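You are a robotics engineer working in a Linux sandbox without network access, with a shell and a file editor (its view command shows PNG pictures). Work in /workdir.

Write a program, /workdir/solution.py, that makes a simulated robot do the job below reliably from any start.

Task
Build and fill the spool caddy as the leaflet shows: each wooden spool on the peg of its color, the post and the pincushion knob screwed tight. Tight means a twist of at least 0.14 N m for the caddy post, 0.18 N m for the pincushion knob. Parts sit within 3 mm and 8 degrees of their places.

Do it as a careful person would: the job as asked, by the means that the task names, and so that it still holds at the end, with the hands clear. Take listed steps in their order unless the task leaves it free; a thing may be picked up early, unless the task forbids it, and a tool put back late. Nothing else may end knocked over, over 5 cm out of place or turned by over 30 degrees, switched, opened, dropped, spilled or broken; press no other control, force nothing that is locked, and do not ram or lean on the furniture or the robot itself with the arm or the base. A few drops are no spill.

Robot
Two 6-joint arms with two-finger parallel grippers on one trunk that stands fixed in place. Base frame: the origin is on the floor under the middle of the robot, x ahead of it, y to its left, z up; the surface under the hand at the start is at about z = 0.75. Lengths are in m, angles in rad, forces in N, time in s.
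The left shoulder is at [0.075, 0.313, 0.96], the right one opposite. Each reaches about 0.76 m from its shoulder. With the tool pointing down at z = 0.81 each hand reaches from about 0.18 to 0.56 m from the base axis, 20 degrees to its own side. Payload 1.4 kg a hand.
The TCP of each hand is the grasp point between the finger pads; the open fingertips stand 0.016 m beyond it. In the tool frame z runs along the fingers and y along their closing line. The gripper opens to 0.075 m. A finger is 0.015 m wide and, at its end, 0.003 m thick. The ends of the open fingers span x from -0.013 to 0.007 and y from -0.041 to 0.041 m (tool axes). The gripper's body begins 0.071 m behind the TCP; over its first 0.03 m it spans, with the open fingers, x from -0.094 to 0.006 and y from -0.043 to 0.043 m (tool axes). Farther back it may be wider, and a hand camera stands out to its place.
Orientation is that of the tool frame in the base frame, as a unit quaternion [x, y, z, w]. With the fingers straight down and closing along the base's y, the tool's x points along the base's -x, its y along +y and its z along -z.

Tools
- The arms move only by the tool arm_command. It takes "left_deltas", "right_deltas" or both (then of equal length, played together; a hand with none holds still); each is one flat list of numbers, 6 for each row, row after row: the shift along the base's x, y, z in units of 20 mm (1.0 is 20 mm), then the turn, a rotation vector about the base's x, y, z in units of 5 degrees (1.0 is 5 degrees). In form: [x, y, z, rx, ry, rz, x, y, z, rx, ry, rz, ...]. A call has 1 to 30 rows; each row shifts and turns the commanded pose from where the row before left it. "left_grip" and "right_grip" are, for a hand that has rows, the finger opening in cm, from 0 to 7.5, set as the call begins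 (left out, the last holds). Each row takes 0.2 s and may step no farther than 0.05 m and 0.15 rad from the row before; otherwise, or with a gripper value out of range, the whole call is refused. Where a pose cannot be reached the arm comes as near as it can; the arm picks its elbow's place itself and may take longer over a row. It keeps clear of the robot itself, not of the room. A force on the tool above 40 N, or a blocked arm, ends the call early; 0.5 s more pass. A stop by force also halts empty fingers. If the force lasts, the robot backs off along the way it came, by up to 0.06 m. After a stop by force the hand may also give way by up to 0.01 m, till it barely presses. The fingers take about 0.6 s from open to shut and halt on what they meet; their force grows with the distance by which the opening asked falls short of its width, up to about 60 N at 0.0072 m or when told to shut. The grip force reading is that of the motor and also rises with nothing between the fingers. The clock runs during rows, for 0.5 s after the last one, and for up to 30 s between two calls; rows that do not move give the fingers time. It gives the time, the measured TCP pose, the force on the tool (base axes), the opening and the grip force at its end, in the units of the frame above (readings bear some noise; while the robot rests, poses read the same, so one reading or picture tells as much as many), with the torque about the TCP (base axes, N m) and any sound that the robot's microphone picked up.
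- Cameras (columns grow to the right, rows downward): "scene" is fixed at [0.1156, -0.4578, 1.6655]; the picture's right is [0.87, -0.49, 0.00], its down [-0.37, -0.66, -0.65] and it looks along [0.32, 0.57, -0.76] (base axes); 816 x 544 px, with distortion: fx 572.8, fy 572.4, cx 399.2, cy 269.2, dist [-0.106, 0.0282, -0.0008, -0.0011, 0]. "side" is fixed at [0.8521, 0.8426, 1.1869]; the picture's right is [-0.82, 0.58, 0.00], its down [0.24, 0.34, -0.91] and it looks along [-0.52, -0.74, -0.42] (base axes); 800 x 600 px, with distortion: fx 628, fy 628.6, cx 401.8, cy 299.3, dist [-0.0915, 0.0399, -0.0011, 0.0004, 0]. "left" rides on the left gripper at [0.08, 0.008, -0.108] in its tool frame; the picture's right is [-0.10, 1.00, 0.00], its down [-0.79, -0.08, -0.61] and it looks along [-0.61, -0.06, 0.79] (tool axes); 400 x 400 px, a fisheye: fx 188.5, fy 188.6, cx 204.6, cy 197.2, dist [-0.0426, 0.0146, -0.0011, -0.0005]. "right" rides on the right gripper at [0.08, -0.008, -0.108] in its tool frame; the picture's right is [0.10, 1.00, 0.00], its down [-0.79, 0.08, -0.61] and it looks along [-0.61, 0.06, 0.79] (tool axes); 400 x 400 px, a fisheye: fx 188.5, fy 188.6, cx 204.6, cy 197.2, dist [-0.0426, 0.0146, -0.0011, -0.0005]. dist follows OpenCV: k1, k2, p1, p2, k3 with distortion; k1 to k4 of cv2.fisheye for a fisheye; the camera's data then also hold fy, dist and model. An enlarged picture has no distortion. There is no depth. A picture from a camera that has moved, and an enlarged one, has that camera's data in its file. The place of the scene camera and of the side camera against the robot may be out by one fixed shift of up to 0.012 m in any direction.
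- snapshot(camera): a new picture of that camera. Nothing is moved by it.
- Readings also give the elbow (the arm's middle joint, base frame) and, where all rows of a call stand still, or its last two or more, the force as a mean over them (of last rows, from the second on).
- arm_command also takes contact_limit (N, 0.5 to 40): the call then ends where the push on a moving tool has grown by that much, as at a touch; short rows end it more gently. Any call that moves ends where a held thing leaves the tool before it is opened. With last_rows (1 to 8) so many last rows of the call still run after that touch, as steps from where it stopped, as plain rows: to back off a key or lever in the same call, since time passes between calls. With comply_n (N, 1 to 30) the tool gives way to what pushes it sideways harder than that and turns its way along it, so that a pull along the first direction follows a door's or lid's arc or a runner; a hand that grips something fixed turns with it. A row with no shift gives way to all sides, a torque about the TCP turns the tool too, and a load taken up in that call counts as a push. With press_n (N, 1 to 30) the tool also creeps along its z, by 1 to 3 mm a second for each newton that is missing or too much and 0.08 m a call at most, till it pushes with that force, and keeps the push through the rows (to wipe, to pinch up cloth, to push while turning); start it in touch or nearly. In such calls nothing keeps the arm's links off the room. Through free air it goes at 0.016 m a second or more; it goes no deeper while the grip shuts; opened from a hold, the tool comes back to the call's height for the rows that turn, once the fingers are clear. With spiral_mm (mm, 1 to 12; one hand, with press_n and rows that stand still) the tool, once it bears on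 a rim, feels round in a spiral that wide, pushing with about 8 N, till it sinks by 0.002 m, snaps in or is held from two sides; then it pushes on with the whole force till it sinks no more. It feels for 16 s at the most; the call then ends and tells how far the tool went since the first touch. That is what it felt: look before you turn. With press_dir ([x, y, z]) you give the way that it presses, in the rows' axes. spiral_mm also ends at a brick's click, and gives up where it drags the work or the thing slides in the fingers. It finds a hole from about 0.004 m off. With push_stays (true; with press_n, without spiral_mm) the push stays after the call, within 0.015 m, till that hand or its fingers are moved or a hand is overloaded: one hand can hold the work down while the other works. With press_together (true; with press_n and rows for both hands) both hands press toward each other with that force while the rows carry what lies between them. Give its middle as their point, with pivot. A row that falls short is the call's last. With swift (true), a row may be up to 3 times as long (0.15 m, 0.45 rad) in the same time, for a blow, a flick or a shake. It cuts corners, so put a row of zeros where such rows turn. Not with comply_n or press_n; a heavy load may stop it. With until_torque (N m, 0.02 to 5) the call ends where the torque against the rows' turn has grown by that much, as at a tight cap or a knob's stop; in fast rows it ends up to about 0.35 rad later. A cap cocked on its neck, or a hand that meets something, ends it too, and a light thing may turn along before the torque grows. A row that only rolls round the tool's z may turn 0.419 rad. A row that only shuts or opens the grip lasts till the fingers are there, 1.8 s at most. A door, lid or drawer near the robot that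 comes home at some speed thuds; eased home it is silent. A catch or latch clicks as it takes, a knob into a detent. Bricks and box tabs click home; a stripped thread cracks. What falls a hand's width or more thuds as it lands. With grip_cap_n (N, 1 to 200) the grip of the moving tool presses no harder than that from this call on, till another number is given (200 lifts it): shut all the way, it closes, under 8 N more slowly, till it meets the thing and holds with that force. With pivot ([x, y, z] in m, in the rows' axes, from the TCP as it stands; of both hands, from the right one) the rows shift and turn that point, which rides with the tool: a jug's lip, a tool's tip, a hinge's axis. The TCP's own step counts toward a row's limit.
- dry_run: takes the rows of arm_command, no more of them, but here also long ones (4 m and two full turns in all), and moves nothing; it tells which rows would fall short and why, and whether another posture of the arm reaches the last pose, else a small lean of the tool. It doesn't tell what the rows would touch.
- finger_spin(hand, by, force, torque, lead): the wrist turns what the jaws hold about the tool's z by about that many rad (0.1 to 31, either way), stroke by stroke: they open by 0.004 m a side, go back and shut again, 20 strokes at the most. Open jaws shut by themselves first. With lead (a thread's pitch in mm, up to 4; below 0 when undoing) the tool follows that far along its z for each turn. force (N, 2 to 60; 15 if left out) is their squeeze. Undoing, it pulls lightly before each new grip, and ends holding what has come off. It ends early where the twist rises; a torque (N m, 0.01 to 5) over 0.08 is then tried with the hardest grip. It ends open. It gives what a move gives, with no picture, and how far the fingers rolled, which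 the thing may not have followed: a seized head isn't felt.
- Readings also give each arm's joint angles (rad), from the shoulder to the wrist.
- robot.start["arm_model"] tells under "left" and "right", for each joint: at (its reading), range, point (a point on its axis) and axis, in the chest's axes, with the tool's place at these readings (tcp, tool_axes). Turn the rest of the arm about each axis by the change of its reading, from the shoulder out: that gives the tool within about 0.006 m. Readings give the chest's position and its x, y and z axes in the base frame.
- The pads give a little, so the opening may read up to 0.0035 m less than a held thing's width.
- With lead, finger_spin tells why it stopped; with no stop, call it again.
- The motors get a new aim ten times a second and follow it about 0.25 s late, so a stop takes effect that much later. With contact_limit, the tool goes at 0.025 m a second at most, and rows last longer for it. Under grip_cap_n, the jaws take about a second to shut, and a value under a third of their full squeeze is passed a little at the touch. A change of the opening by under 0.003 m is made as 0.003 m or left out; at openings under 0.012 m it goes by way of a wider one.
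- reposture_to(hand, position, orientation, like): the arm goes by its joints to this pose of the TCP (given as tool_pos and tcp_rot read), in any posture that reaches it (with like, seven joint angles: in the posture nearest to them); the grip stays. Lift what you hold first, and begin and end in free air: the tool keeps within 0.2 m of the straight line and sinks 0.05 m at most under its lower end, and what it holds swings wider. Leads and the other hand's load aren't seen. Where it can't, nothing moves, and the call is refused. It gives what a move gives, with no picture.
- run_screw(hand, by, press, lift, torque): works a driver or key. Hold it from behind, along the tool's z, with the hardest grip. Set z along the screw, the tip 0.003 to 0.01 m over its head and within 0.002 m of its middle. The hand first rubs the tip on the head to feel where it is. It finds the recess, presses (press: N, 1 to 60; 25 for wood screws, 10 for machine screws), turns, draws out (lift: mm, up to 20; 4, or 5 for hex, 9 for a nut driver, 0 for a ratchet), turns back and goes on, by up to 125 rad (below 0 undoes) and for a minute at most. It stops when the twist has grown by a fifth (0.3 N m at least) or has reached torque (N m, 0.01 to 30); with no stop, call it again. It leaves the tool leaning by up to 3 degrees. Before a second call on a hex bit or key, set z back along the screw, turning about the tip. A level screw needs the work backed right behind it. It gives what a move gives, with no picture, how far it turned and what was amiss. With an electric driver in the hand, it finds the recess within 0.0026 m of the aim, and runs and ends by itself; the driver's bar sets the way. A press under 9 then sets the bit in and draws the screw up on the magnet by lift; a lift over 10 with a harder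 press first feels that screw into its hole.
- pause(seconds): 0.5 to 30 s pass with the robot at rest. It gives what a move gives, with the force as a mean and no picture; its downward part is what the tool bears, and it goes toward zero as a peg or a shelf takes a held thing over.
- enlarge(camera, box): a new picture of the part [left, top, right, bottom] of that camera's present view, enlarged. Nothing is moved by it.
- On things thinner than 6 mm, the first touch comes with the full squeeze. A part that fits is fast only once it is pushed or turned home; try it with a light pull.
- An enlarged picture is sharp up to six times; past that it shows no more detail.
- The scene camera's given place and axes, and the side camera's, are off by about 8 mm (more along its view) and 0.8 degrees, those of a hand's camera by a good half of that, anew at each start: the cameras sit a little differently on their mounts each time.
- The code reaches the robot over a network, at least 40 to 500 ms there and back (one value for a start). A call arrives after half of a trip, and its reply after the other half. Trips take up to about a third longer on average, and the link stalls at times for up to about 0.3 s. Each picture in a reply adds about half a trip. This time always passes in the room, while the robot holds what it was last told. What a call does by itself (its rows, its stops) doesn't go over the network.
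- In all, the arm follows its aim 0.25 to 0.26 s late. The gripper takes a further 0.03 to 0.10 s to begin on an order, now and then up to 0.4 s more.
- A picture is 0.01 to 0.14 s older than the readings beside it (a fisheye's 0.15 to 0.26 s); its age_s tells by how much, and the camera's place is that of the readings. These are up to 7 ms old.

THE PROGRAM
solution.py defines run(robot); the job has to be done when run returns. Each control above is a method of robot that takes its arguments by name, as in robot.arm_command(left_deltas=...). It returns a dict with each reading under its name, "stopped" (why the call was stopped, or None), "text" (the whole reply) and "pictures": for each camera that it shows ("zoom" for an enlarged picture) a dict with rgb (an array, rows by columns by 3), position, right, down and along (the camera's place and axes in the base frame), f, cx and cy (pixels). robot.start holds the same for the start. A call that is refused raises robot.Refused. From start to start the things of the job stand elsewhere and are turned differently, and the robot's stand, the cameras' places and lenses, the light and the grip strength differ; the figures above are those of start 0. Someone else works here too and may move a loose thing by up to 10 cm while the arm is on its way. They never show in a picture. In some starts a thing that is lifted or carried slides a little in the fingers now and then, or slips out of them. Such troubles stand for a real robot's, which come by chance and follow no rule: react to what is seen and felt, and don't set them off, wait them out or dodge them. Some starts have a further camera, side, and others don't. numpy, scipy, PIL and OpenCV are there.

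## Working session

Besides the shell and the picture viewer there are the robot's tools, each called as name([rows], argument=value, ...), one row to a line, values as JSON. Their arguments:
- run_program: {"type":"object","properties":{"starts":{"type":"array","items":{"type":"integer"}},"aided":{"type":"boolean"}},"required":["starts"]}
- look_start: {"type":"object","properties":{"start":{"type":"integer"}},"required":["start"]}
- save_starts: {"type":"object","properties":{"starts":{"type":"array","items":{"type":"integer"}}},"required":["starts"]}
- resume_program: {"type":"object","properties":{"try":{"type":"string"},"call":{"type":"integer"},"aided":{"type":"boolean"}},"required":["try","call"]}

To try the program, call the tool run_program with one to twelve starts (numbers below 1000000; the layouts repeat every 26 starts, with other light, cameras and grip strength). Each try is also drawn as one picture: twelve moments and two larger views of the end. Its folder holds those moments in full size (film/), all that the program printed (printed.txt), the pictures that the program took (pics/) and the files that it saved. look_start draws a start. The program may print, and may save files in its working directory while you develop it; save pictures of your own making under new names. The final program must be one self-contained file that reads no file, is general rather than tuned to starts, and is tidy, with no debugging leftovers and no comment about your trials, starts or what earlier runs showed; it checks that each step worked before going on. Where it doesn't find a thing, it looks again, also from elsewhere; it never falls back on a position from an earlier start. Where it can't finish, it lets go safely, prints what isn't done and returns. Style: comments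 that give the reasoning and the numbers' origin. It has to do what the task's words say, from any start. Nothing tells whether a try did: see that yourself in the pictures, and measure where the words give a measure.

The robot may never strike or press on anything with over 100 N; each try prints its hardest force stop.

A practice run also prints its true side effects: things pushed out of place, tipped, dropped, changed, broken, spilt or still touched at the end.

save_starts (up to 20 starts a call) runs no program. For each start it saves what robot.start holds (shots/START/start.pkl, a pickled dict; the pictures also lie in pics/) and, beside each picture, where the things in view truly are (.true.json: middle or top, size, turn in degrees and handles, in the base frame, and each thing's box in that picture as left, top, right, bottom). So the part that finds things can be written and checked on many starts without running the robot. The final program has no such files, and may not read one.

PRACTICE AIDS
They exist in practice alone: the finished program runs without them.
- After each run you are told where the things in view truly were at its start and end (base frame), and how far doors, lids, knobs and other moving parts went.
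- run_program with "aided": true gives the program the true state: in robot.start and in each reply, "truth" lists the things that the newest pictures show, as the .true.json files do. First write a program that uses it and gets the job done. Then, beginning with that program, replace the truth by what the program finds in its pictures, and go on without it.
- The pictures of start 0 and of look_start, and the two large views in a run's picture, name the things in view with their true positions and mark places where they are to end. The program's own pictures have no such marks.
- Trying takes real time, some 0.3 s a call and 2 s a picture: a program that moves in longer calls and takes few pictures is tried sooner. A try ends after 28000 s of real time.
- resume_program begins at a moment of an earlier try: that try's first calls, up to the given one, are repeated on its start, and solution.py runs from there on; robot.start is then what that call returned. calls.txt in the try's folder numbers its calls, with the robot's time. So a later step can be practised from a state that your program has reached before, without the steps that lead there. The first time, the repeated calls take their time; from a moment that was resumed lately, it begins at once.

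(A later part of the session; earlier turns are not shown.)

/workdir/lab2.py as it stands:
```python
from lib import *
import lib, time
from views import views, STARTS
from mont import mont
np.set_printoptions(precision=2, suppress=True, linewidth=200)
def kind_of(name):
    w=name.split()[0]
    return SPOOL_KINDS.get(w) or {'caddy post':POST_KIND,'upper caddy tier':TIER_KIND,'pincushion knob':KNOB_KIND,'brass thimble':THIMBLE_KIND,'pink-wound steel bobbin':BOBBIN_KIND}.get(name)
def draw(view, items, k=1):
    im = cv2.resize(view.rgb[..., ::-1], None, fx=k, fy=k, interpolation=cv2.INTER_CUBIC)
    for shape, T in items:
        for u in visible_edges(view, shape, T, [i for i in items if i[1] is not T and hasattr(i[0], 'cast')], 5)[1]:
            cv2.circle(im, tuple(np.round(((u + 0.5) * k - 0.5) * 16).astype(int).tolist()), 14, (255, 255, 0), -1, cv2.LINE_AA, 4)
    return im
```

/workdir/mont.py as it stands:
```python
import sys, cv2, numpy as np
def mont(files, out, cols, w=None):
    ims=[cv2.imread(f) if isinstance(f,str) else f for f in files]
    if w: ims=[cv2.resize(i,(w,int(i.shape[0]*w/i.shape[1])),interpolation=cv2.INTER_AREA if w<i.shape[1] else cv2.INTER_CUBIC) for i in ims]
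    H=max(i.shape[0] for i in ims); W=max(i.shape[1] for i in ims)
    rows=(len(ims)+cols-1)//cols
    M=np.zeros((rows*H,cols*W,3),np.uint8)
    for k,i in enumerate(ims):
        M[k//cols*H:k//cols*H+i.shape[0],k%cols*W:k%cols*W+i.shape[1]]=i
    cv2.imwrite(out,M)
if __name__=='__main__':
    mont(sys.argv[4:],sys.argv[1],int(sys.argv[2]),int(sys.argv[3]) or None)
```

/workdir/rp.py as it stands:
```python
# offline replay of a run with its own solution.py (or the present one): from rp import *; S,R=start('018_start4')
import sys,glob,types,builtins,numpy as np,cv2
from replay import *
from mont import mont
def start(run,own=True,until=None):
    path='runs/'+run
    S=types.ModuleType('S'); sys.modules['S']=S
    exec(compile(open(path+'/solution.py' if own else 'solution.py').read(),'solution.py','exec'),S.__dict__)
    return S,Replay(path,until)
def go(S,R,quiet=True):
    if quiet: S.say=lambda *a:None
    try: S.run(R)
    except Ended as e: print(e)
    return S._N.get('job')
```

```bash
cd /workdir && cat src/70_job.py; cat dev/trace.py dev/opt.py dev/log.py
```

```text
# ---------------------------------------------------------------------------------------------
# The job.
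# ---------------------------------------------------------------------------------------------

SQUEEZE = 0.009     # asking for this much less than a part's width gives the full grip
GAP = 0.007         # a part is lined up this far above the tip of its peg
ENTERED = 0.004     # a part whose foot reads this far below the tip is on; on the chamfer it reads 3 mm at most
PITCH = 0.001       # of both threads
# How closely a correction has to meet the wanted shift (m) and turn (rad): tilt matters less than place.
EXACT = np.array([1e-4, 1e-4, 1e-4, 0.01, 0.01, 0.01])


def misplacement(part, T, target):
    """The step from the part's pose T to target. Only the tier's yaw counts, and that by quarter turns."""
    yaw = wrap(yaw_of(target) - yaw_of(T), np.pi / 2) if part.kind is TIER_KIND else 0.0
    return np.r_[target[:3, 3] - T[:3, 3], np.cross(T[:3, 2], UP)[:2], yaw]


class Job:
    def __init__(self, robot):
        self.rig, self.world = Rig(robot), World()
        self.planner = Planner(self.world, self.rig.arms)
        self.lookout = Lookout(self.rig, self.world, self.planner)
        self.surveyed = False
        self.carried = None     # the step whose part is in a hand
        self.upset = False      # whether something went wrong and has not been cleared up

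    # Small moves.

    def hover(self, grasp):
        self.lookout.park(*(arm for arm in self.rig.arms if arm is not grasp.arm))
        self.lookout.go(grasp.arm, grasp.arm.solve(shift(z=HOVER) @ grasp.tool), grip=grasp.opening)

    def descend(self, arm, tool):
        q = arm.solve(tool)
        self.rig.arrive(arm, q, arm.line(arm.true(q + LEAD_IN), 0.06))

    def rise(self, arm, by=HOVER, speed=0.06):
        self.rig.move(arm, arm.line(shift(z=by) @ arm.true(arm.goal), speed))

    def let_go(self, grasp):
        self.carried = None
        self.rig.move(grasp.arm, grip=grasp.width + LET_GO)
        self.rise(grasp.arm)

    # Taking a part and putting it somewhere.

    def take(self, step):
        """Picks the step's part up. False if a close look shows that the step has to be planned anew."""
        part, arm, before = step.part, step.grasp.arm, step.part.T
        self.hover(step.grasp)
        self.lookout.review(self.world.loose(part.middle, 0.22), self.rig.cameras_from(arm))
        step.grasp = grasp = self.planner.adjusted(part, step.grasp, before)
        if not grasp:
            return False
        self.descend(arm, grasp.tool)
        if (arm.tool - grasp.tool)[2, 3] > 0.005:
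            self.planner.barred.append(grasp.tool)
            raise Trouble(f'the hand does not get down to the {part.kind.name}')
        self.rig.move(arm, grip=grasp.width - SQUEEZE)
        if not arm.holding:
            self.planner.barred.append(grasp.tool)
            self.lookout.mirages.append((part.kind, part.middle))
            part.T = None
            raise Trouble(f'the fingers missed the {part.kind.name}')
        # Along the pads the part sits off by as much as the hand did; across them it was centred.
        grasp.held = pose(position=(inverse(arm.tool) @ grasp.tool)[:3, 3] * [1, 0, 1]) @ grasp.held
        self.carried = step
        self.rise(arm)
        grasp.held = self.lookout.in_hand(arm, part, grasp.held)
        return True

    def bring(self, step):
        """Carries the part to just above its goal. It may slide on the way, and the plan then follows."""
        part, grasp, arm = step.part, step.grasp, step.grasp.arm
        yaws = HEADINGS if tilt_of(step.goal) < 15 * DEG else np.array([0, -10, 10]) * DEG
        for _ in range(3):
            plan = self.planner.carrying(part, [grasp], step.goal, step.seat, yaws)
            if not plan:
                break
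            above = shift(z=step.seat.peg + 0.014 if step.seat else 0.03) @ plan.goal
            self.lookout.go(arm, arm.solve(above @ inverse(grasp.held)), (part, grasp.held))
            planned, grasp.held = grasp.held, self.lookout.in_hand(arm, part, grasp.held)
            if length((planned - grasp.held)[:3, 3]) < 0.005 and length((planned - grasp.held)[:3, 2]) < 6 * DEG:
                step.goal = plan.goal
                return
        raise Trouble(f'the {part.kind.name} sits badly in the hand')

    def set_down(self, step):
        """Sets the part on the ground, aiming a millimetre low so that it does not drop."""
        self.descend(step.grasp.arm, shift(z=-MM) @ step.goal @ inverse(step.grasp.held))
        step.part.T = step.goal
        self.let_go(step.grasp)

    def line_up(self, step):
        """Brings the part roughly over its peg. Gives its pose on the peg's tip, by this arm's own reckoning."""
        part, seat, grasp, arm = step.part, step.seat, step.grasp, step.grasp.arm
        exact = EXACT * [1, 1, 1, 1, 1, 1 if part.kind is TIER_KIND else 100]
        for tries in range(6):
            T, held = self.lookout.gauge(arm, part, seat, grasp.held) if arm.holding else (None, None)
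            if T is None:
                raise Trouble(f'the {part.kind.name} is not to be seen in the hand')
            grasp.held, move = held, misplacement(part, T, shift(z=seat.peg) @ seat.pose)
            top = nudged(arm.tool @ held, move)
            move[:3] += GAP * arm.slant(grasp.foot)
            if length(move[:2]) < (2.5 + tries / 2) * MM and abs(move[2]) < 3.5 * MM and length(move[3:]) < (1.5 + tries / 3) * DEG:
                return top
            if length(move[:3]) > 0.03 or length(move[3:]) > 15 * DEG:
                break
            self.rig.arrive(arm, arm.now + arm.share(grasp.foot, move, exact))
        raise Trouble(f'the {part.kind.name} cannot be lined up with its peg')

    def enter(self, grasp, tip):
        """Threads the part onto the peg's tip, and tells whether it went on.

        Whole moves scatter by 2 mm, but a bore finds its peg only from 1.5 mm off. So single joints are
        jogged till the readings show the aim right; then the shoulder alone sinks, which keeps the aim.
        """
        arm, upright = grasp.arm, grasp.arm.tool
        effect, slant = arm.motion(arm.now, grasp.foot), arm.slant(grasp.foot)
        lift = np.eye(6)[1] / effect[1, 2]
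        tilting = 0.012     # a degree of tilt is as bad as 0.2 mm of miss
        rates = np.c_[(effect[:, :3] - effect[:, 2:3] * slant)[:, :2], tilting * effect[:, 3:5]]
        for tries in range(6):
            off = grasp.foot - tip
            miss = (off - off[2] * slant)[:2]
            change = arm.trim(np.r_[miss, tilting * between(upright, arm.tool)[3:5]], rates) * (length(miss) > (0.4 + 0.1 * tries) * MM)
            excess = off[2] + change @ effect[:, 2] - 4 * MM        # the aim is taken from 2 to 6 mm over the tip
            change -= lift * excess * (abs(excess) > 2 * MM)
            if not change.any():
                break
            self.rig.jog(arm, change)
        self.rig.jog(arm, lift * ((tip - grasp.foot)[2] - 0.005), 2)
        for force in 3.5, 5.0:
            if (tip - grasp.foot)[2] < ENTERED:
                self.rig.wiggle(arm, grasp.foot, force)
        return (tip - grasp.foot)[2] > ENTERED

    def put_on(self, step):
        part, seat, grasp, arm = step.part, step.seat, step.grasp, step.grasp.arm
        # The foot swings toward the shoulder as it sinks, so it is aimed a little beyond the peg. That is
        # also the way in which the cameras are least sure, so later tries aim farther and nearer.
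        for beyond in np.array([0.6, 0.6, 1.8, -0.6, 0.6]) * MM:
            top = self.line_up(step)
            if self.enter(grasp, top[:3, 3] + beyond * unit((top[:3, 3] - arm.mount) * [1, 1, 0])):
                break
            self.rig.arrive(arm, arm.solve(pose(position=GAP * arm.slant(grasp.foot)) @ top @ inverse(grasp.held)), arm.line(shift(z=GAP) @ arm.tool))
        else:
            raise Trouble(f'the {part.kind.name} does not go onto its peg')
        # Whatever happens now, the part stays: pulled off, it may jam and take the caddy along.
        self.carried, part.seat, part.T = None, seat, shift(z=part.thread) @ seat.pose
        down = shift(z=part.thread - seat.peg - MM) @ top @ inverse(grasp.held)
        self.rig.move(arm, arm.line(down, 0.03))
        if (arm.tool - down)[2, 3] > 4 * MM:
            self.rig.wiggle(arm, grasp.foot, 3.5)
        self.let_go(grasp)
        self.inspect(arm, part)

    def inspect(self, arm, part):
        """Makes sure that a part which was let go sits on its seat."""
        seat = part.seat
        T, _ = self.lookout.gauge(arm, part, seat)
        if T is None:
            self.lookout.park(arm)
            sits = self.lookout.confirm(part, self.rig.cameras)
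        else:
            # A part that is this near is round its peg; only the wide thimble has room to be off its place there.
            off = misplacement(part, T, shift(z=part.thread) @ seat.pose)
            sits = length(off[:3]) < (2.5 if part.kind is THIMBLE_KIND else 5) * MM and length(off[3:]) < 6 * DEG
        if not sits:
            part.seat, part.T = None, T
            raise Trouble(f'the {part.kind.name} does not sit right')
        part.T = seat.pose if T is None else seat.pose @ turn(2, -off[5])

    # Turning, clockwise only: that is what tightens, so turning the caddy undoes nothing.

    def reach_for(self, part):
        """Puts the open fingers round a seated part. Gives the grasp and how far a stroke from it can go."""
        for _ in range(3):
            (grasp, sweep), before = self.planner.turning(part), part.middle
            self.hover(grasp)
            self.lookout.locate_caddy(self.rig.cameras_from(grasp.arm))
            if length(part.middle - before) < 0.008:
                grasp.tool = pose(position=part.middle - before) @ grasp.tool
                self.descend(grasp.arm, grasp.tool)
                return grasp, sweep
        raise Trouble('the caddy does not stay in one place')

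    def stroke(self, grasp, angle, press=0.0):
        """Grips, turns, lets go and comes back. Gives how far the caddy turned along."""
        arm, base = grasp.arm, self.world.base
        # Each grip pulls the caddy back under the hand. Following it every time would let it wander.
        off = (base.T - grasp.tool @ PAD)[:3, 3] * [1, 1, 0]
        if length(off) > 0.02:
            raise Trouble('the caddy has shifted')
        if length(off) > 0.005:
            grasp.tool = pose(position=off - 0.002 * unit(off)) @ grasp.tool
            self.rig.move(arm, arm.line(grasp.tool))
        centre = (grasp.tool @ PAD)[:3, 3]
        arc = arm.solve(about(centre, turn(2, np.linspace(0, -angle, int(angle / 0.11) + 2))) @ grasp.tool)
        self.rig.move(arm, grip=grasp.width - SQUEEZE, settle=1)
        if not arm.holding:
            raise Trouble('the fingers missed what they were to turn')
        self.rig.move(arm, [*(arm.pushing(q, centre, -press * UP) for q in (arc[0], *arc, arc[-1])), arc[-1]], settle=0)
        self.rig.move(arm, grip=grasp.opening, settle=1)
        self.rig.move(arm, arc[::-1], settle=1)
        yaw = yaw_of(base.T)
        self.lookout.locate_caddy(self.rig.cameras_from(arm), angle)
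        return wrap(yaw - yaw_of(base.T))

    def screw(self, part):
        """Turns the part until the whole caddy turns with it, though it is pressed onto the table."""
        grasp, sweep = self.reach_for(part)
        needed = 2 * np.pi * part.thread / PITCH
        for turned in np.arange(0, 2 * needed, sweep):
            if self.stroke(grasp, sweep, part.press) > 25 * DEG:
                break
            # Long past the thread's length it is the fingers that slip, at about 0.3 N m or more. If the caddy
            # follows them once it is not pressed, that shows that the thread is home.
            if turned > 1.35 * needed and self.stroke(grasp, sweep) > 25 * DEG:
                self.stroke(grasp, sweep, part.press)
                break
        else:
            raise Trouble(f'the {part.kind.name} does not get tight')
        self.rise(grasp.arm)
        T, _ = self.lookout.gauge(grasp.arm, part, part.seat)
        if T is not None and (T - part.seat.pose)[2, 3] > 1.5 * MM:
            raise Trouble(f'the {part.kind.name} binds before it is down')
        part.tight = True

    def turn_caddy(self, angle):
        grasp, sweep = self.reach_for(self.world.knob if self.world.knob.tight else self.world.post)
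        while angle > 8 * DEG:
            # The hand's give and the slip of the pads lose about 4 degrees a stroke.
            turned = self.stroke(grasp, min(angle + 4 * DEG, sweep))
            if turned < 3 * DEG:
                raise Trouble('the caddy does not turn')
            angle -= turned
        self.rise(grasp.arm)

    # The whole.

    def install(self, part):
        """Takes a part to its seat in as many steps as that needs."""
        for steps in range(8):
            if part.seat:
                return part.done or self.screw(part)
            if part.T is None:
                self.lookout.hunt(part)
            # With each step taken, a more awkward move is accepted rather than yet another step.
            step = self.planner.next_step(part, 4 + steps) or self.planner.slack and self.planner.clearing(part)
            if not step:
                raise Trouble(f'no hand can get at the {part.kind.name}')
            if step.spin:
                self.turn_caddy(step.spin)
            elif self.take(step):
                self.bring(step)
                self.put_on(step) if step.seat else self.set_down(step)
        raise Trouble(f'the {part.kind.name} does not get any nearer to its seat')

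    def unload(self):
        """Sets down what a hand still holds after a mishap: on a free spot, or else where it was taken."""
        step, grasp, arm = self.carried, self.carried.grasp, self.carried.grasp.arm
        self.rig.move(arm)
        if not arm.holding:
            step.part.T, self.carried = None, None
            return
        self.rise(arm, 0.035)
        with suppress(Trouble):
            self.lookout.locate_caddy(self.rig.cameras)
            grasp.held = self.lookout.in_hand(arm, step.part, grasp.held)
        self.carried = self.planner.aside(step.part, [grasp], self.world.base.middle) or Step(step.part, grasp, grasp.tool @ grasp.held, 0.0)
        self.lookout.go(arm, arm.solve(shift(z=0.03) @ self.carried.goal @ inverse(grasp.held)), (step.part, grasp.held))
        self.set_down(self.carried)

    def recover(self):
        """Gets the hands empty and clear, and takes stock."""
        if self.carried:
            self.unload()
        for arm in self.rig.arms:
            if arm.tool[2, 3] < TABLE + 0.2:
                if arm.holding:
                    self.rig.move(arm, grip=arm.opening + 0.004 + LET_GO)
                self.rise(arm)
        self.lookout.park(*self.rig.arms)
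        if self.surveyed:
            self.lookout.locate_caddy(self.rig.cameras, np.pi / 2)
            self.lookout.review(self.world.loose(self.world.base.middle, np.inf), self.rig.cameras)
        self.upset = False

    def persist(self, task, *arguments, attempts=5):
        """Tries a task till it works, clearing up in between and planning a little differently each time."""
        for attempt in range(attempts):
            self.planner.whim, self.planner.slack = 0.4 * attempt, 0.002 * attempt
            try:
                if self.upset:
                    self.recover()
                task(*arguments)
                return True
            except Trouble as trouble:
                print(f'Setback: {trouble}.')
                self.upset = True
        return False

    def turn_back(self, yaw):
        """Turns the caddy on till it faces as it did."""
        angle = (yaw_of(self.world.base.T) - yaw) % (2 * np.pi)
        if abs(wrap(angle)) > 20 * DEG:
            self.turn_caddy(angle)

    def run(self):
        world = self.world
        self.surveyed = self.persist(self.lookout.survey, attempts=3)
        if self.surveyed:
            yaw = yaw_of(world.base.T)
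            # A second round makes up for what went wrong in the first, or was upset later.
            for _ in range(2):
                for part in world.parts:
                    if not part.done and world.ready_for(part):
                        self.persist(self.install, part)
                if world.knob.tight:
                    self.persist(self.turn_back, yaw)
                self.persist(self.check, attempts=2)
                if all(part.done for part in world.parts):
                    break
        undone = [part.kind.name for part in world.parts if not part.done]
        print('Not done: ' + ', '.join(undone) + '.' if undone else 'The caddy is built and filled.')

    def check(self):
        """With the hands clear, makes sure that all that only sits on its peg is still there."""
        self.recover()
        for part in self.world.parts:
            if part.seat and not part.thread and part is not self.world.tier and not self.lookout.confirm(part, self.rig.cameras):
                part.seat, part.T = None, None


def run(robot):
    Job(robot).run()
MAX_SETBACKS, RESUME, ONLY_SURVEY, MAX_CLOCK = 12, None, False, 3000
_U6 = np.repeat([1000, 1 / DEG], 3)
_N = {'setbacks': 0}
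class Enough(BaseException): pass
def print(*a):
    say('PRINT', *a); builtins.print(*a)
    if str(a[0]).startswith('Setback'):
        _N['setbacks'] += 1
        if _N['setbacks'] >= MAX_SETBACKS: raise Enough()
def check_clock():
    if _OUT and _OUT[1].clock > MAX_CLOCK: raise Enough()
def after(cls, name):
    def deco(f):
        old = getattr(cls, name) if cls else globals()[name]
        def new(*a, **k):
            t = time.process_time(); r = old(*a, **k); _N['cpu'] = time.process_time() - t; f(r, *a, **k); check_clock(); return r
        setattr(cls, name, new) if cls else globals().__setitem__(name, new)
    return deco
def short(part): return part.kind.name.replace(' spool', '').split()[-1]
def where(part): return 'none' if part.T is None else '%s t%.0f' % ((part.middle * 1000).round().astype(int), tilt_of(part.T) / DEG)
def vs_truth(look, part):
    truth = look.rig.robot.truth
    if 'caddy base' not in truth or part.T is None: return ''
    word = {'upper tier': 'tier', 'caddy post': 'post'}.get(part.kind.name, part.kind.name.split()[0])
    cands = [t for t in truth.values() if word in t['name'].split()]
    if not cands: return '?'
    b = truth['caddy base']; B = shift(*b['centre'][:2], TABLE) @ turn(2, b['yaw'] * DEG)
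    p = carry(shift(*(B - look.world.base.T)[:3, 3]), part.middle[None])[0]
    t = min(cands, key=lambda t: length(p - t['centre']))
    return 'err %s t%d' % (((p - t['centre']) * 1000).round().astype(int), t['tilt'])
@after(Lookout, 'overview')
def _(r, s):
    w = s.world; rel = inverse(w.base.T) @ w.leaflet
    say('overview base', w.base.T[:2, 3] * 1000, yaw_of(w.base.T) / DEG, 'true', [s.rig.robot.truth.get('caddy base', {}).get(k) for k in ('centre', 'yaw')], 'leaflet', w.leaflet[:2, 3] * 1000, yaw_of(w.leaflet) / DEG,
        'boards', [(b[:2, 3] * 1000).round().tolist() + [round(yaw_of(b) / DEG), h] for b, h in w.boards], 'true', [(t['centre'][:2], t['yaw']) for t in s.rig.robot.truth.values() if 'board' in t['name']])
@after(None, 'calibrate')
def _(r, arms, sightings, base):
    for arm, own in zip(arms, sightings):
        e = np.array([between(arm.true(q) @ arm.camera @ seen, r) * _U6 for q, seen, w in own])
        say('calib', arm.name, len(own), 'rms', np.sqrt((e ** 2).mean(0)), 'offset', arm.offset * 1000)
@after(Lookout, 'search')
def _(r, s, names=None, thorough=False):
    say('search', names, thorough, 'cpu', _N['cpu'], '; '.join('%s %s' % (short(p), vs_truth(s, p) or where(p)) for p in s.world.parts if not p.seat))
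@after(Lookout, 'confirm')
def _(r, s, part, names):
    if not r: say('  GONE', short(part), where(part))
@after(Planner, 'next_step')
def _(r, s, part, limit):
    if not r: return say('plan', short(part), where(part), 'NONE')
    t = r.grasp.tool
    say('plan', short(part), where(part), r.grasp.arm.name, 'cost', float(r.cost), 'spin %.0f' % (r.spin / DEG) if r.spin else 'seat' if r.seat else 'stage %s t%.0f' % (r.goal[:2, 3], tilt_of(r.goal) / DEG),
        'pitch %.0f open %.0f' % (np.arctan2(-t[2, 0], -t[2, 2]) / DEG, r.grasp.opening * 1000), 'q', r.grasp.arm.solve(t), 'cpu', _N['cpu'])
@after(Planner, 'adjusted')
def _(r, s, part, grasp, before):
    say('  hover', 'gone' if part.T is None else (part.middle - part.kind.shape.middle(before)) * 1000, where(part), 'ok' if r else 'REPLAN')
@after(Job, 'descend')
def _(r, s, arm, tool): say('  down err', between(tool, arm.tool)[:3] * 1000, 'F', arm.force)
@after(Lookout, 'in_hand')
def _(r, s, arm, part, held): say('  held', (r - held)[:3, 3] * 1000, 'swing %.1f' % (length((r - held)[:3, 2]) / DEG), 'open %.1f/%.1f' % (arm.opening * 1000, arm.grip * 1000), 'sup', _N.get('sup'))
@after(None, 'refit_held')
def _(r, *a): _N['sup'] = r and float(r.support)
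@after(None, 'register')
def _(r, *a): _N['reg'] = _N.get('reg', '') + ('+' if r is not None else '-')
@after(Lookout, 'gauge')
def _(r, s, arm, part, seat, held=None):
    reg = _N.pop('reg', '')
    if r[0] is None: return say('  gauge NONE', reg)
    m = -misplacement(part, r[0], seat.pose) * _U6; R = turn(2, -heading_of(-arm.tool[:3, 0] + arm.tool[:3, 2]))[:3, :3]
    say('  gauge' if held is not None else '  inspect', R @ m[:3], 'lean', R @ m[3:], reg, 'sup', _N['sup'] if held is not None else '', 'dheld', (r[1] - held)[:3, 3] * 1000 if held is not None else '')
@after(Rig, 'jog')
def _(r, s, arm, change, rows=1):
    _N.setdefault('jogs', []).append((''.join(str(j + 1) for j in np.nonzero(change)[0]), arm.tool.copy()))
@after(Rig, 'wiggle')
def _(r, s, arm, point, force):
    _N['jogs'][-1] = ('W', arm.tool.copy())
@after(Job, 'let_go')
def _(r, s, grasp):
    if _N.pop('jogs', None): say('  wiggled down')
@after(Job, 'enter')
def _(r, s, grasp, tip):
    sl = grasp.arm.slant(grasp.foot); out = []
    for name, tool in _N.pop('jogs', []):
        off = (tool @ grasp.held)[:3, 3] - tip; out.append('%s:%.1f@%.0f' % (name, length((off - off[2] * sl)[:2]) * 1000, off[2] * 1000))
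    say('  enter', 'OK' if r else 'BLOCKED', ' '.join(out))
@after(Job, 'stroke')
def _(r, s, grasp, angle, press=0.0):
    tr = s.rig.robot.truth
    say('  stroke %.0f' % (angle / DEG), press, 'caddy %.1f' % (r / DEG), 'off', (s.world.base.T - grasp.tool @ PAD)[:2, 3] * 1000, [tr[k]['yaw'] for k in ('caddy base', 'caddy post', 'upper caddy tier', 'pincushion knob') if k in tr])
@after(Job, 'persist')
def _(r, s, task, *a, **k):
    if r and a and isinstance(a[0], Thing): save_state(s.rig.robot, str(s.world.parts.index(a[0])), s)
    if r and task.__name__ == 'new' or task.__name__ == 'survey':
        save_state(s.rig.robot, 'survey', s)
        if ONLY_SURVEY: raise Enough()
@logged
def run(robot):
    try:
        if robot.start['clock'] > 1:
            job = load_state(robot, RESUME); Lookout.survey = lambda s: None
        else: job = Job(robot)
        _N['job'] = job
        job.run()
    except Enough: say('ENOUGH')
MAX_SETBACKS, MAX_CLOCK = 9, 2800
_init = Rig.__init__
def _rig_init(s, robot):
    _init(s, robot)
    if int(round(robot.start['left_tool_pos'][0] * 1e4)) % 2 and 'side' in s.fixed:
        del s.fixed['side']; s.cameras.remove('side'); say('NO SIDE CAMERA')
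Rig.__init__ = _rig_init
import pickle, time, traceback, io, sys, builtins
np.set_printoptions(precision=2, suppress=True, linewidth=220)
class Logged:
    """Wraps the robot: records every call for offline replay."""
    def __init__(s, robot):
        s.r = robot; s.start = robot.start; s.Refused = robot.Refused; s.f = open('log.pkl', 'wb'); s.n = 0; s.truth = {}
        s.clock = robot.start['clock']; s.put('start', {}, robot.start)
    def put(s, name, k, r):
        r = dict(r); r['pictures'] = {c: {**p, 'rgb': cv2.imencode('.png', p['rgb'])[1]} for c, p in r.get('pictures', {}).items()}
        pickle.dump((name, k, r), s.f); s.f.flush(); s.clock = r.get('clock', s.clock); s.n += 1
        for t in r.get('truth', []): s.truth[t['name'] + (str(t['centre']) if 'bobbin' in t['name'] else '')] = t
    def __getattr__(s, name):
        def f(**k):
            try: r = getattr(s.r, name)(**k)
            except s.Refused as e:
                pickle.dump((name, k, {'refused': str(e)}), s.f); s.f.flush(); raise
            s.put(name, k, r); return r
        return f
_OUT, _REPLAY = [], []
def say(*a):
    line = ' '.join(('%.2f' % x if isinstance(x, float) else str(x)) for x in a)
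    if _OUT: _OUT[0].write('[%d %.0f] ' % (_OUT[1].n, _OUT[1].clock) + line + '\n'); _OUT[0].flush()
    else: builtins.print('[%d]' % _REPLAY[0].n if _REPLAY else '', line)
def logged(main):
    def run(robot):
        if type(robot).__name__ == 'Replay': _REPLAY[:] = [robot]; return main(robot)
        r = Logged(robot); _OUT[:] = [open('say.txt', 'w'), r]; t = time.time()
        try: main(r)
        except Exception: say(traceback.format_exc()); print(traceback.format_exc()[-700:])
        say('real time', time.time() - t)
    return run
def draw(view, items, k=2):
    im = cv2.resize(view.rgb[..., ::-1], None, fx=k, fy=k, interpolation=cv2.INTER_CUBIC)
    for shape, T in items:
        for u in visible_edges(view, shape, T, [i for i in items if i[1] is not T and hasattr(i[0], 'cast')], 5)[1]:
            cv2.circle(im, tuple(np.round(((u + 0.5) * k - 0.5) * 16).astype(int).tolist()), 14, (255, 255, 0), -1, cv2.LINE_AA, 4)
    return im


_KINDS = {k.name: k for k in [BASE_KIND, POST_KIND, TIER_KIND, KNOB_KIND, BOBBIN_KIND, THIMBLE_KIND, *SPOOL_KINDS.values()]}
class _P(pickle.Pickler):
    def persistent_id(s, o):
        if o is s.robot: return 'robot'
        if isinstance(o, Kind): return 'k:' + o.name
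        if isinstance(o, np.ndarray) and o.dtype == np.uint8 and o.ndim == 3: return 'z:%d,%d,%d' % o.shape
        if isinstance(o, (type, Shape, type(say))):
            for k, v in globals().items():
                if v is o and k[0] != '_': return 'g:' + k
class _U(pickle.Unpickler):
    def persistent_load(s, k):
        return s.robot if k == 'robot' else _KINDS[k[2:]] if k[0] == 'k' else np.zeros(eval(k[2:]), np.uint8) if k[0] == 'z' else globals()[k[2:]]
def save_state(robot, name, state):
    if not _OUT: return
    with open('state_%s.pkl' % name, 'wb') as f:
        p = _P(f); p.robot = robot; p.dump(state)
    say('STATE', name, 'after call', robot.n - 1)
def load_state(robot, path):
    u = _U(open(path, 'rb')); u.robot = robot; return u.load()
```

```bash
cd /workdir && ps aux | grep -c t35 ; ps aux | grep python | head; ls -la rec; grep -v Setback rec/log.txt | tail -20; cat t35.py; cat edit.py; cat t13.py
```

```text
4
agent     8952  0.0  0.0   3528  2380 ?        S    09:23   0:00 xargs -P2 -L1 python3 t35.py
agent     9185  0.0  0.0   4320  2652 ?        S    09:31   0:00 grep python
total 153860
drwxr-xr-x  2 agent agent     4096 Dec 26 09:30 .
drwxr-xr-x 12 agent agent     4096 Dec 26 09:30 ..
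-rw-r--r--  1 agent agent 13084746 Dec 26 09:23 027_start0.pkl
-rw-r--r--  1 agent agent 20155220 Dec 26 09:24 027_start10.pkl
-rw-r--r--  1 agent agent 16113550 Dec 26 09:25 027_start11.pkl
-rw-r--r--  1 agent agent 13963365 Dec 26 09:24 027_start12.pkl
-rw-r--r--  1 agent agent 15567576 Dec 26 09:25 027_start13.pkl
-rw-r--r--  1 agent agent 50616779 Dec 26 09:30 027_start14.pkl
-rw-r--r--  1 agent agent 14888141 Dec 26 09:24 027_start2.pkl
-rw-r--r--  1 agent agent 13138745 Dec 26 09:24 027_start4.pkl
-rw-r--r--  1 agent agent      429 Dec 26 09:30 log.txt
searched
027_start0 28
searched
027_start2 24
searched
027_start4 19
searched
027_start10 33
searched
027_start12 28
searched
027_start11 36
searched
027_start13 25
end of log at 830
027_start14 132
# dump every recognise() call of a run, with the truth at that time
from rp import *
import pickle,sys
run,until=sys.argv[1],int(sys.argv[2])
S,R=start(run,until=until or None)
out=[]; orc=S.recognise
def rc(view,kind,near,rad,others=()):
    r=orc(view,kind,near,rad,others); job=S._N['job']; caller=sys._getframe(1).f_code.co_name
    b=R.truth['caddy base']; off=job.world.base.T[:3,3]-np.r_[b['centre'][:2],0.75]
    names={id(k.shape):k.name for k in S._KINDS.values()}
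    out.append(dict(run=run,n=R.n-1,cam=R.log[R.n-1][1].get('camera'),caller=caller,png=cv2.imencode('.png',view.rgb)[1],f=view.f,c=view.centre,T=view.T,cov=np.packbits(view.covered>0.5),kind=kind.name,near=near,rad=rad,
        others=[(names[id(s)],T) for s,T in others],fit=r and (r.T,r.support,r.seen),truth=[(t['name'],np.array(t['centre'])+off,t['tilt']) for t in R.truth.values()],
        leaflet=job.world.leaflet,boards=job.world.boards,base=job.world.base.T))
    return r
S.recognise=rc
if until==1: 
    R.until=len(R.log)
    def stop(*a): raise Ended('searched')
    S.Planner.next_step=stop
go(S,R)
pickle.dump(out,open('rec/%s.pkl'%run,'wb')); print(run,len(out))
def sub(p, *pairs):
    p='/workdir/src/'+p if '/' not in p else p
    s=open(p).read()
    for a,b in pairs:
        assert s.count(a)==1,(p,a,s.count(a))
        s=s.replace(a,b)
    open(p,'w').write(s)
def swap(p, start, end, new):
    """replace from start marker up to (not including) end marker"""
    p='/workdir/src/'+p if '/' not in p else p
    s=open(p).read(); assert s.count(start)==1,(start,s.count(start)); a=s.index(start); b=s.index(end,a+1) if end else len(s)
    open(p,'w').write(s[:a]+new+s[b:])
# planner on the true layouts
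from lab2 import *
from lay import things
import pickle,sys
def make(n,rng=None):
    start=pickle.load(open(f'shots/{n}/start.pkl','rb')); arms=[Arm(a,start) for a in ('left','right')]
    for a in arms: a.goal=a.home
    w=World(); rng=rng or np.random.default_rng(n)
    for t in things(n):
        c=np.array(t['centre']); k=kind_of(t['name'])
        if t['name']=='caddy base': w.base.T=shift(c[0],c[1],TABLE)@turn(2,np.radians(t['yaw']))
        elif 'board' in t['name']: w.boards.append((shift(c[0],c[1],TABLE)@turn(2,np.radians(t['yaw'])),t['size'][0]/2))
        elif k:
            p=[p for p in w.parts if p.kind is k and p.T is None]
            if p: p[0].T=k.shape.placed(c,rng.uniform(0,6.28) if t['tilt']>5 else np.radians(t['yaw']),np.radians(t['tilt']))
    for p in w.parts:
        if p.T is not None: p.T=w.settled(p.kind,p.T,p.T[:3,3]+UP)
    a=45*DEG if n==12 else 0
    w.leaflet=shift(*w.base.T[:3,3])@turn(2,a)@shift(0.13)
    return w,arms
if __name__=='__main__':
  for n in map(int,sys.argv[1:]):
    w,arms=make(n); P=Planner(w,arms); out=[]; t0=time.time(); worst=0
    for p in w.parts:
        if p.T is None: out.append('?'); p.seat=w.free_seats(p)[0]; p.T=p.seat.pose; continue
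        txt=p.kind.name.split()[-1 if p.kind.colour=='walnut' else 0][:3]+(str(round(tilt_of(p.T)/DEG)) if tilt_of(p.T)>0.2 else '')+':'
        for k in range(6):
            t1=time.time(); s=P.next_step(p,4+k); worst=max(worst,time.time()-t1)
            if not s: txt+='FAIL(%d)'%len(P.grasps(p,p.T)); break
            if s.spin: w.follow(w.base,w.base.T@turn(2,-s.spin)); txt+='T%d '%round(s.spin/DEG); continue
            arm=s.grasp.arm
            try:
                arm.goal=P.route(arm,shift(z=HOVER)@s.grasp.tool)[-1]
                arm.goal=P.route(arm,shift(z=(s.seat.peg if s.seat else 0)+0.012)@s.goal@inverse(s.grasp.held),(p,s.grasp.held))[-1]
            except Trouble: txt+='NOWAY'
            p.T=s.goal; arm.goal=arm.solve(shift(z=HOVER)@s.goal@inverse(s.grasp.held))
            txt+=arm.name[0].upper()+('%.0f'%s.cost if s.seat else 'u' if tilt_of(p.T)<0.2 else 'f')
            if s.seat: break
        p.seat=s.seat if s and s.seat else w.free_seats(p)[0]; p.T=p.seat.pose
        if p.press: g,stroke=P.turning(p); p.tight=True; txt+='/%s%d,%d'%(g.arm.name[0],round(stroke/DEG),g.width*1000)
        out.append(txt)
    print(n,' '.join(out),'| %.0fs %.0fs'%(time.time()-t0,worst),flush=True)
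```

```bash
cd /workdir && cat rp.py; cat t36.py; cat sy; ls tries 2>/dev/null | tail -3; ls | head -100 | tr '\n' ' '
```

```text
# offline replay of a run with its own solution.py (or the present one): from rp import *; S,R=start('018_start4')
import sys,glob,types,builtins,numpy as np,cv2
from replay import *
from mont import mont
def start(run,own=True,until=None):
    path='runs/'+run
    S=types.ModuleType('S'); sys.modules['S']=S
    exec(compile(open(path+'/solution.py' if own else 'solution.py').read(),'solution.py','exec'),S.__dict__)
    return S,Replay(path,until)
def go(S,R,quiet=True):
    if quiet: S.say=lambda *a:None
    try: S.run(R)
    except Ended as e: print(e)
    return S._N.get('job')
import re,glob,numpy as np,sys
np.set_printoptions(precision=1,suppress=True,linewidth=200)
rows=[]
num=r'\[\s*(\S+)\s+(\S+)\s+(\S+?)\s*\]'
for d in sorted(glob.glob('runs/%s_start*'%sys.argv[1])):
    plan=dn=None
    for l in open(d+'/say.txt'):
        m=re.search(r'plan (\w+) \[\s*(-?\d+)\s+(-?\d+)\s+(\d+)\] t(\d+) (\w+) cost ([\d.]+) (\w+).*pitch (-?\d+).* q \[\s*(\S+)\s+(\S+)\s+(\S+)',l)
        if m: plan=m.groups() if m.group(8)!='spin' else None; dn=None
        m=re.search(r'down err '+num,l)
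        if m and plan and dn is None: dn=np.array(m.groups(),float)
        m=re.search(r' held '+num,l)
        if m and plan and dn is not None:
            x,y,z=map(float,m.groups()); p=np.radians(float(plan[8])); yaw=float(plan[9])
            rows.append((plan[0],float(plan[8]),float(plan[11]),z*np.sin(p)-x*np.cos(p),-z*np.cos(p)-x*np.sin(p),dn[0]*np.cos(yaw)+dn[1]*np.sin(yaw),dn[2],int(plan[4]))); plan=None
A=np.array([r[1:] for r in rows]); K=np.array([r[0] for r in rows])
for name,m in [('p<20',A[:,0]<20),('20-44',(A[:,0]>=20)&(A[:,0]<45)),('45+',A[:,0]>=45),('45+ far',(A[:,0]>=45)&(A[:,1]<-0.5))]+[(k,K==k) for k in('bobbin','thimble','knob','tier','post')]:
    print(name,m.sum(),'part fwd',np.percentile(A[m,2],[0,10,50,90,100]),'up',np.percentile(A[m,3],[0,50,100]),'| hand radial',np.percentile(A[m,4],[0,10,50,90,100]),'dz',np.percentile(A[m,5],[0,50,100]))
#!/bin/bash
# sy run start from to : compact log between two call numbers
grep -v "overview\|calib\|STATE" runs/$1_start$2/say.txt | sed 's/  */ /g; s/\[ /[/g; s/ \]/]/g; s/ cpu [0-9.]*//; s/ dheld.*//' | awk -v a=$3 -v b=$4 '{n=substr($1,2)+0; if(n>=a&&n<=b)print}' | cut -c1-${5:-130}
NOTES.md bak build.py cal.pkl cal2.pkl cal3.pkl cal4.pkl cmds.py colours.pkl colours.py dev dump.py edit.py ev.py exp fake.py fingcal.py l1.txt l2.txt lab.py lab2.py lay.py leaf.py leaf2.py lib.py mont.py partcal.py partcal2.py partobs.pkl pics pics.py pk.py pk2.py rec replay.py rp.py runs shapecal.py shapefit.py shots show.py solution.py src start0 state_cal4.pkl stiff.py sy t1.py t10.py t11.py t12.py t13.py t14.py t15.py t16.py t17.py t18.py t19.py t2.py t20.py t21.py t22.py t23.py t24.py t25.py t26.py t27.py t28.py t29.py t3.py t30.py t31.py t32.py t33.py t34.py t35.py t36.py t4.py t5.py t6.py t7.py t8.py t9.py v views.py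 
```

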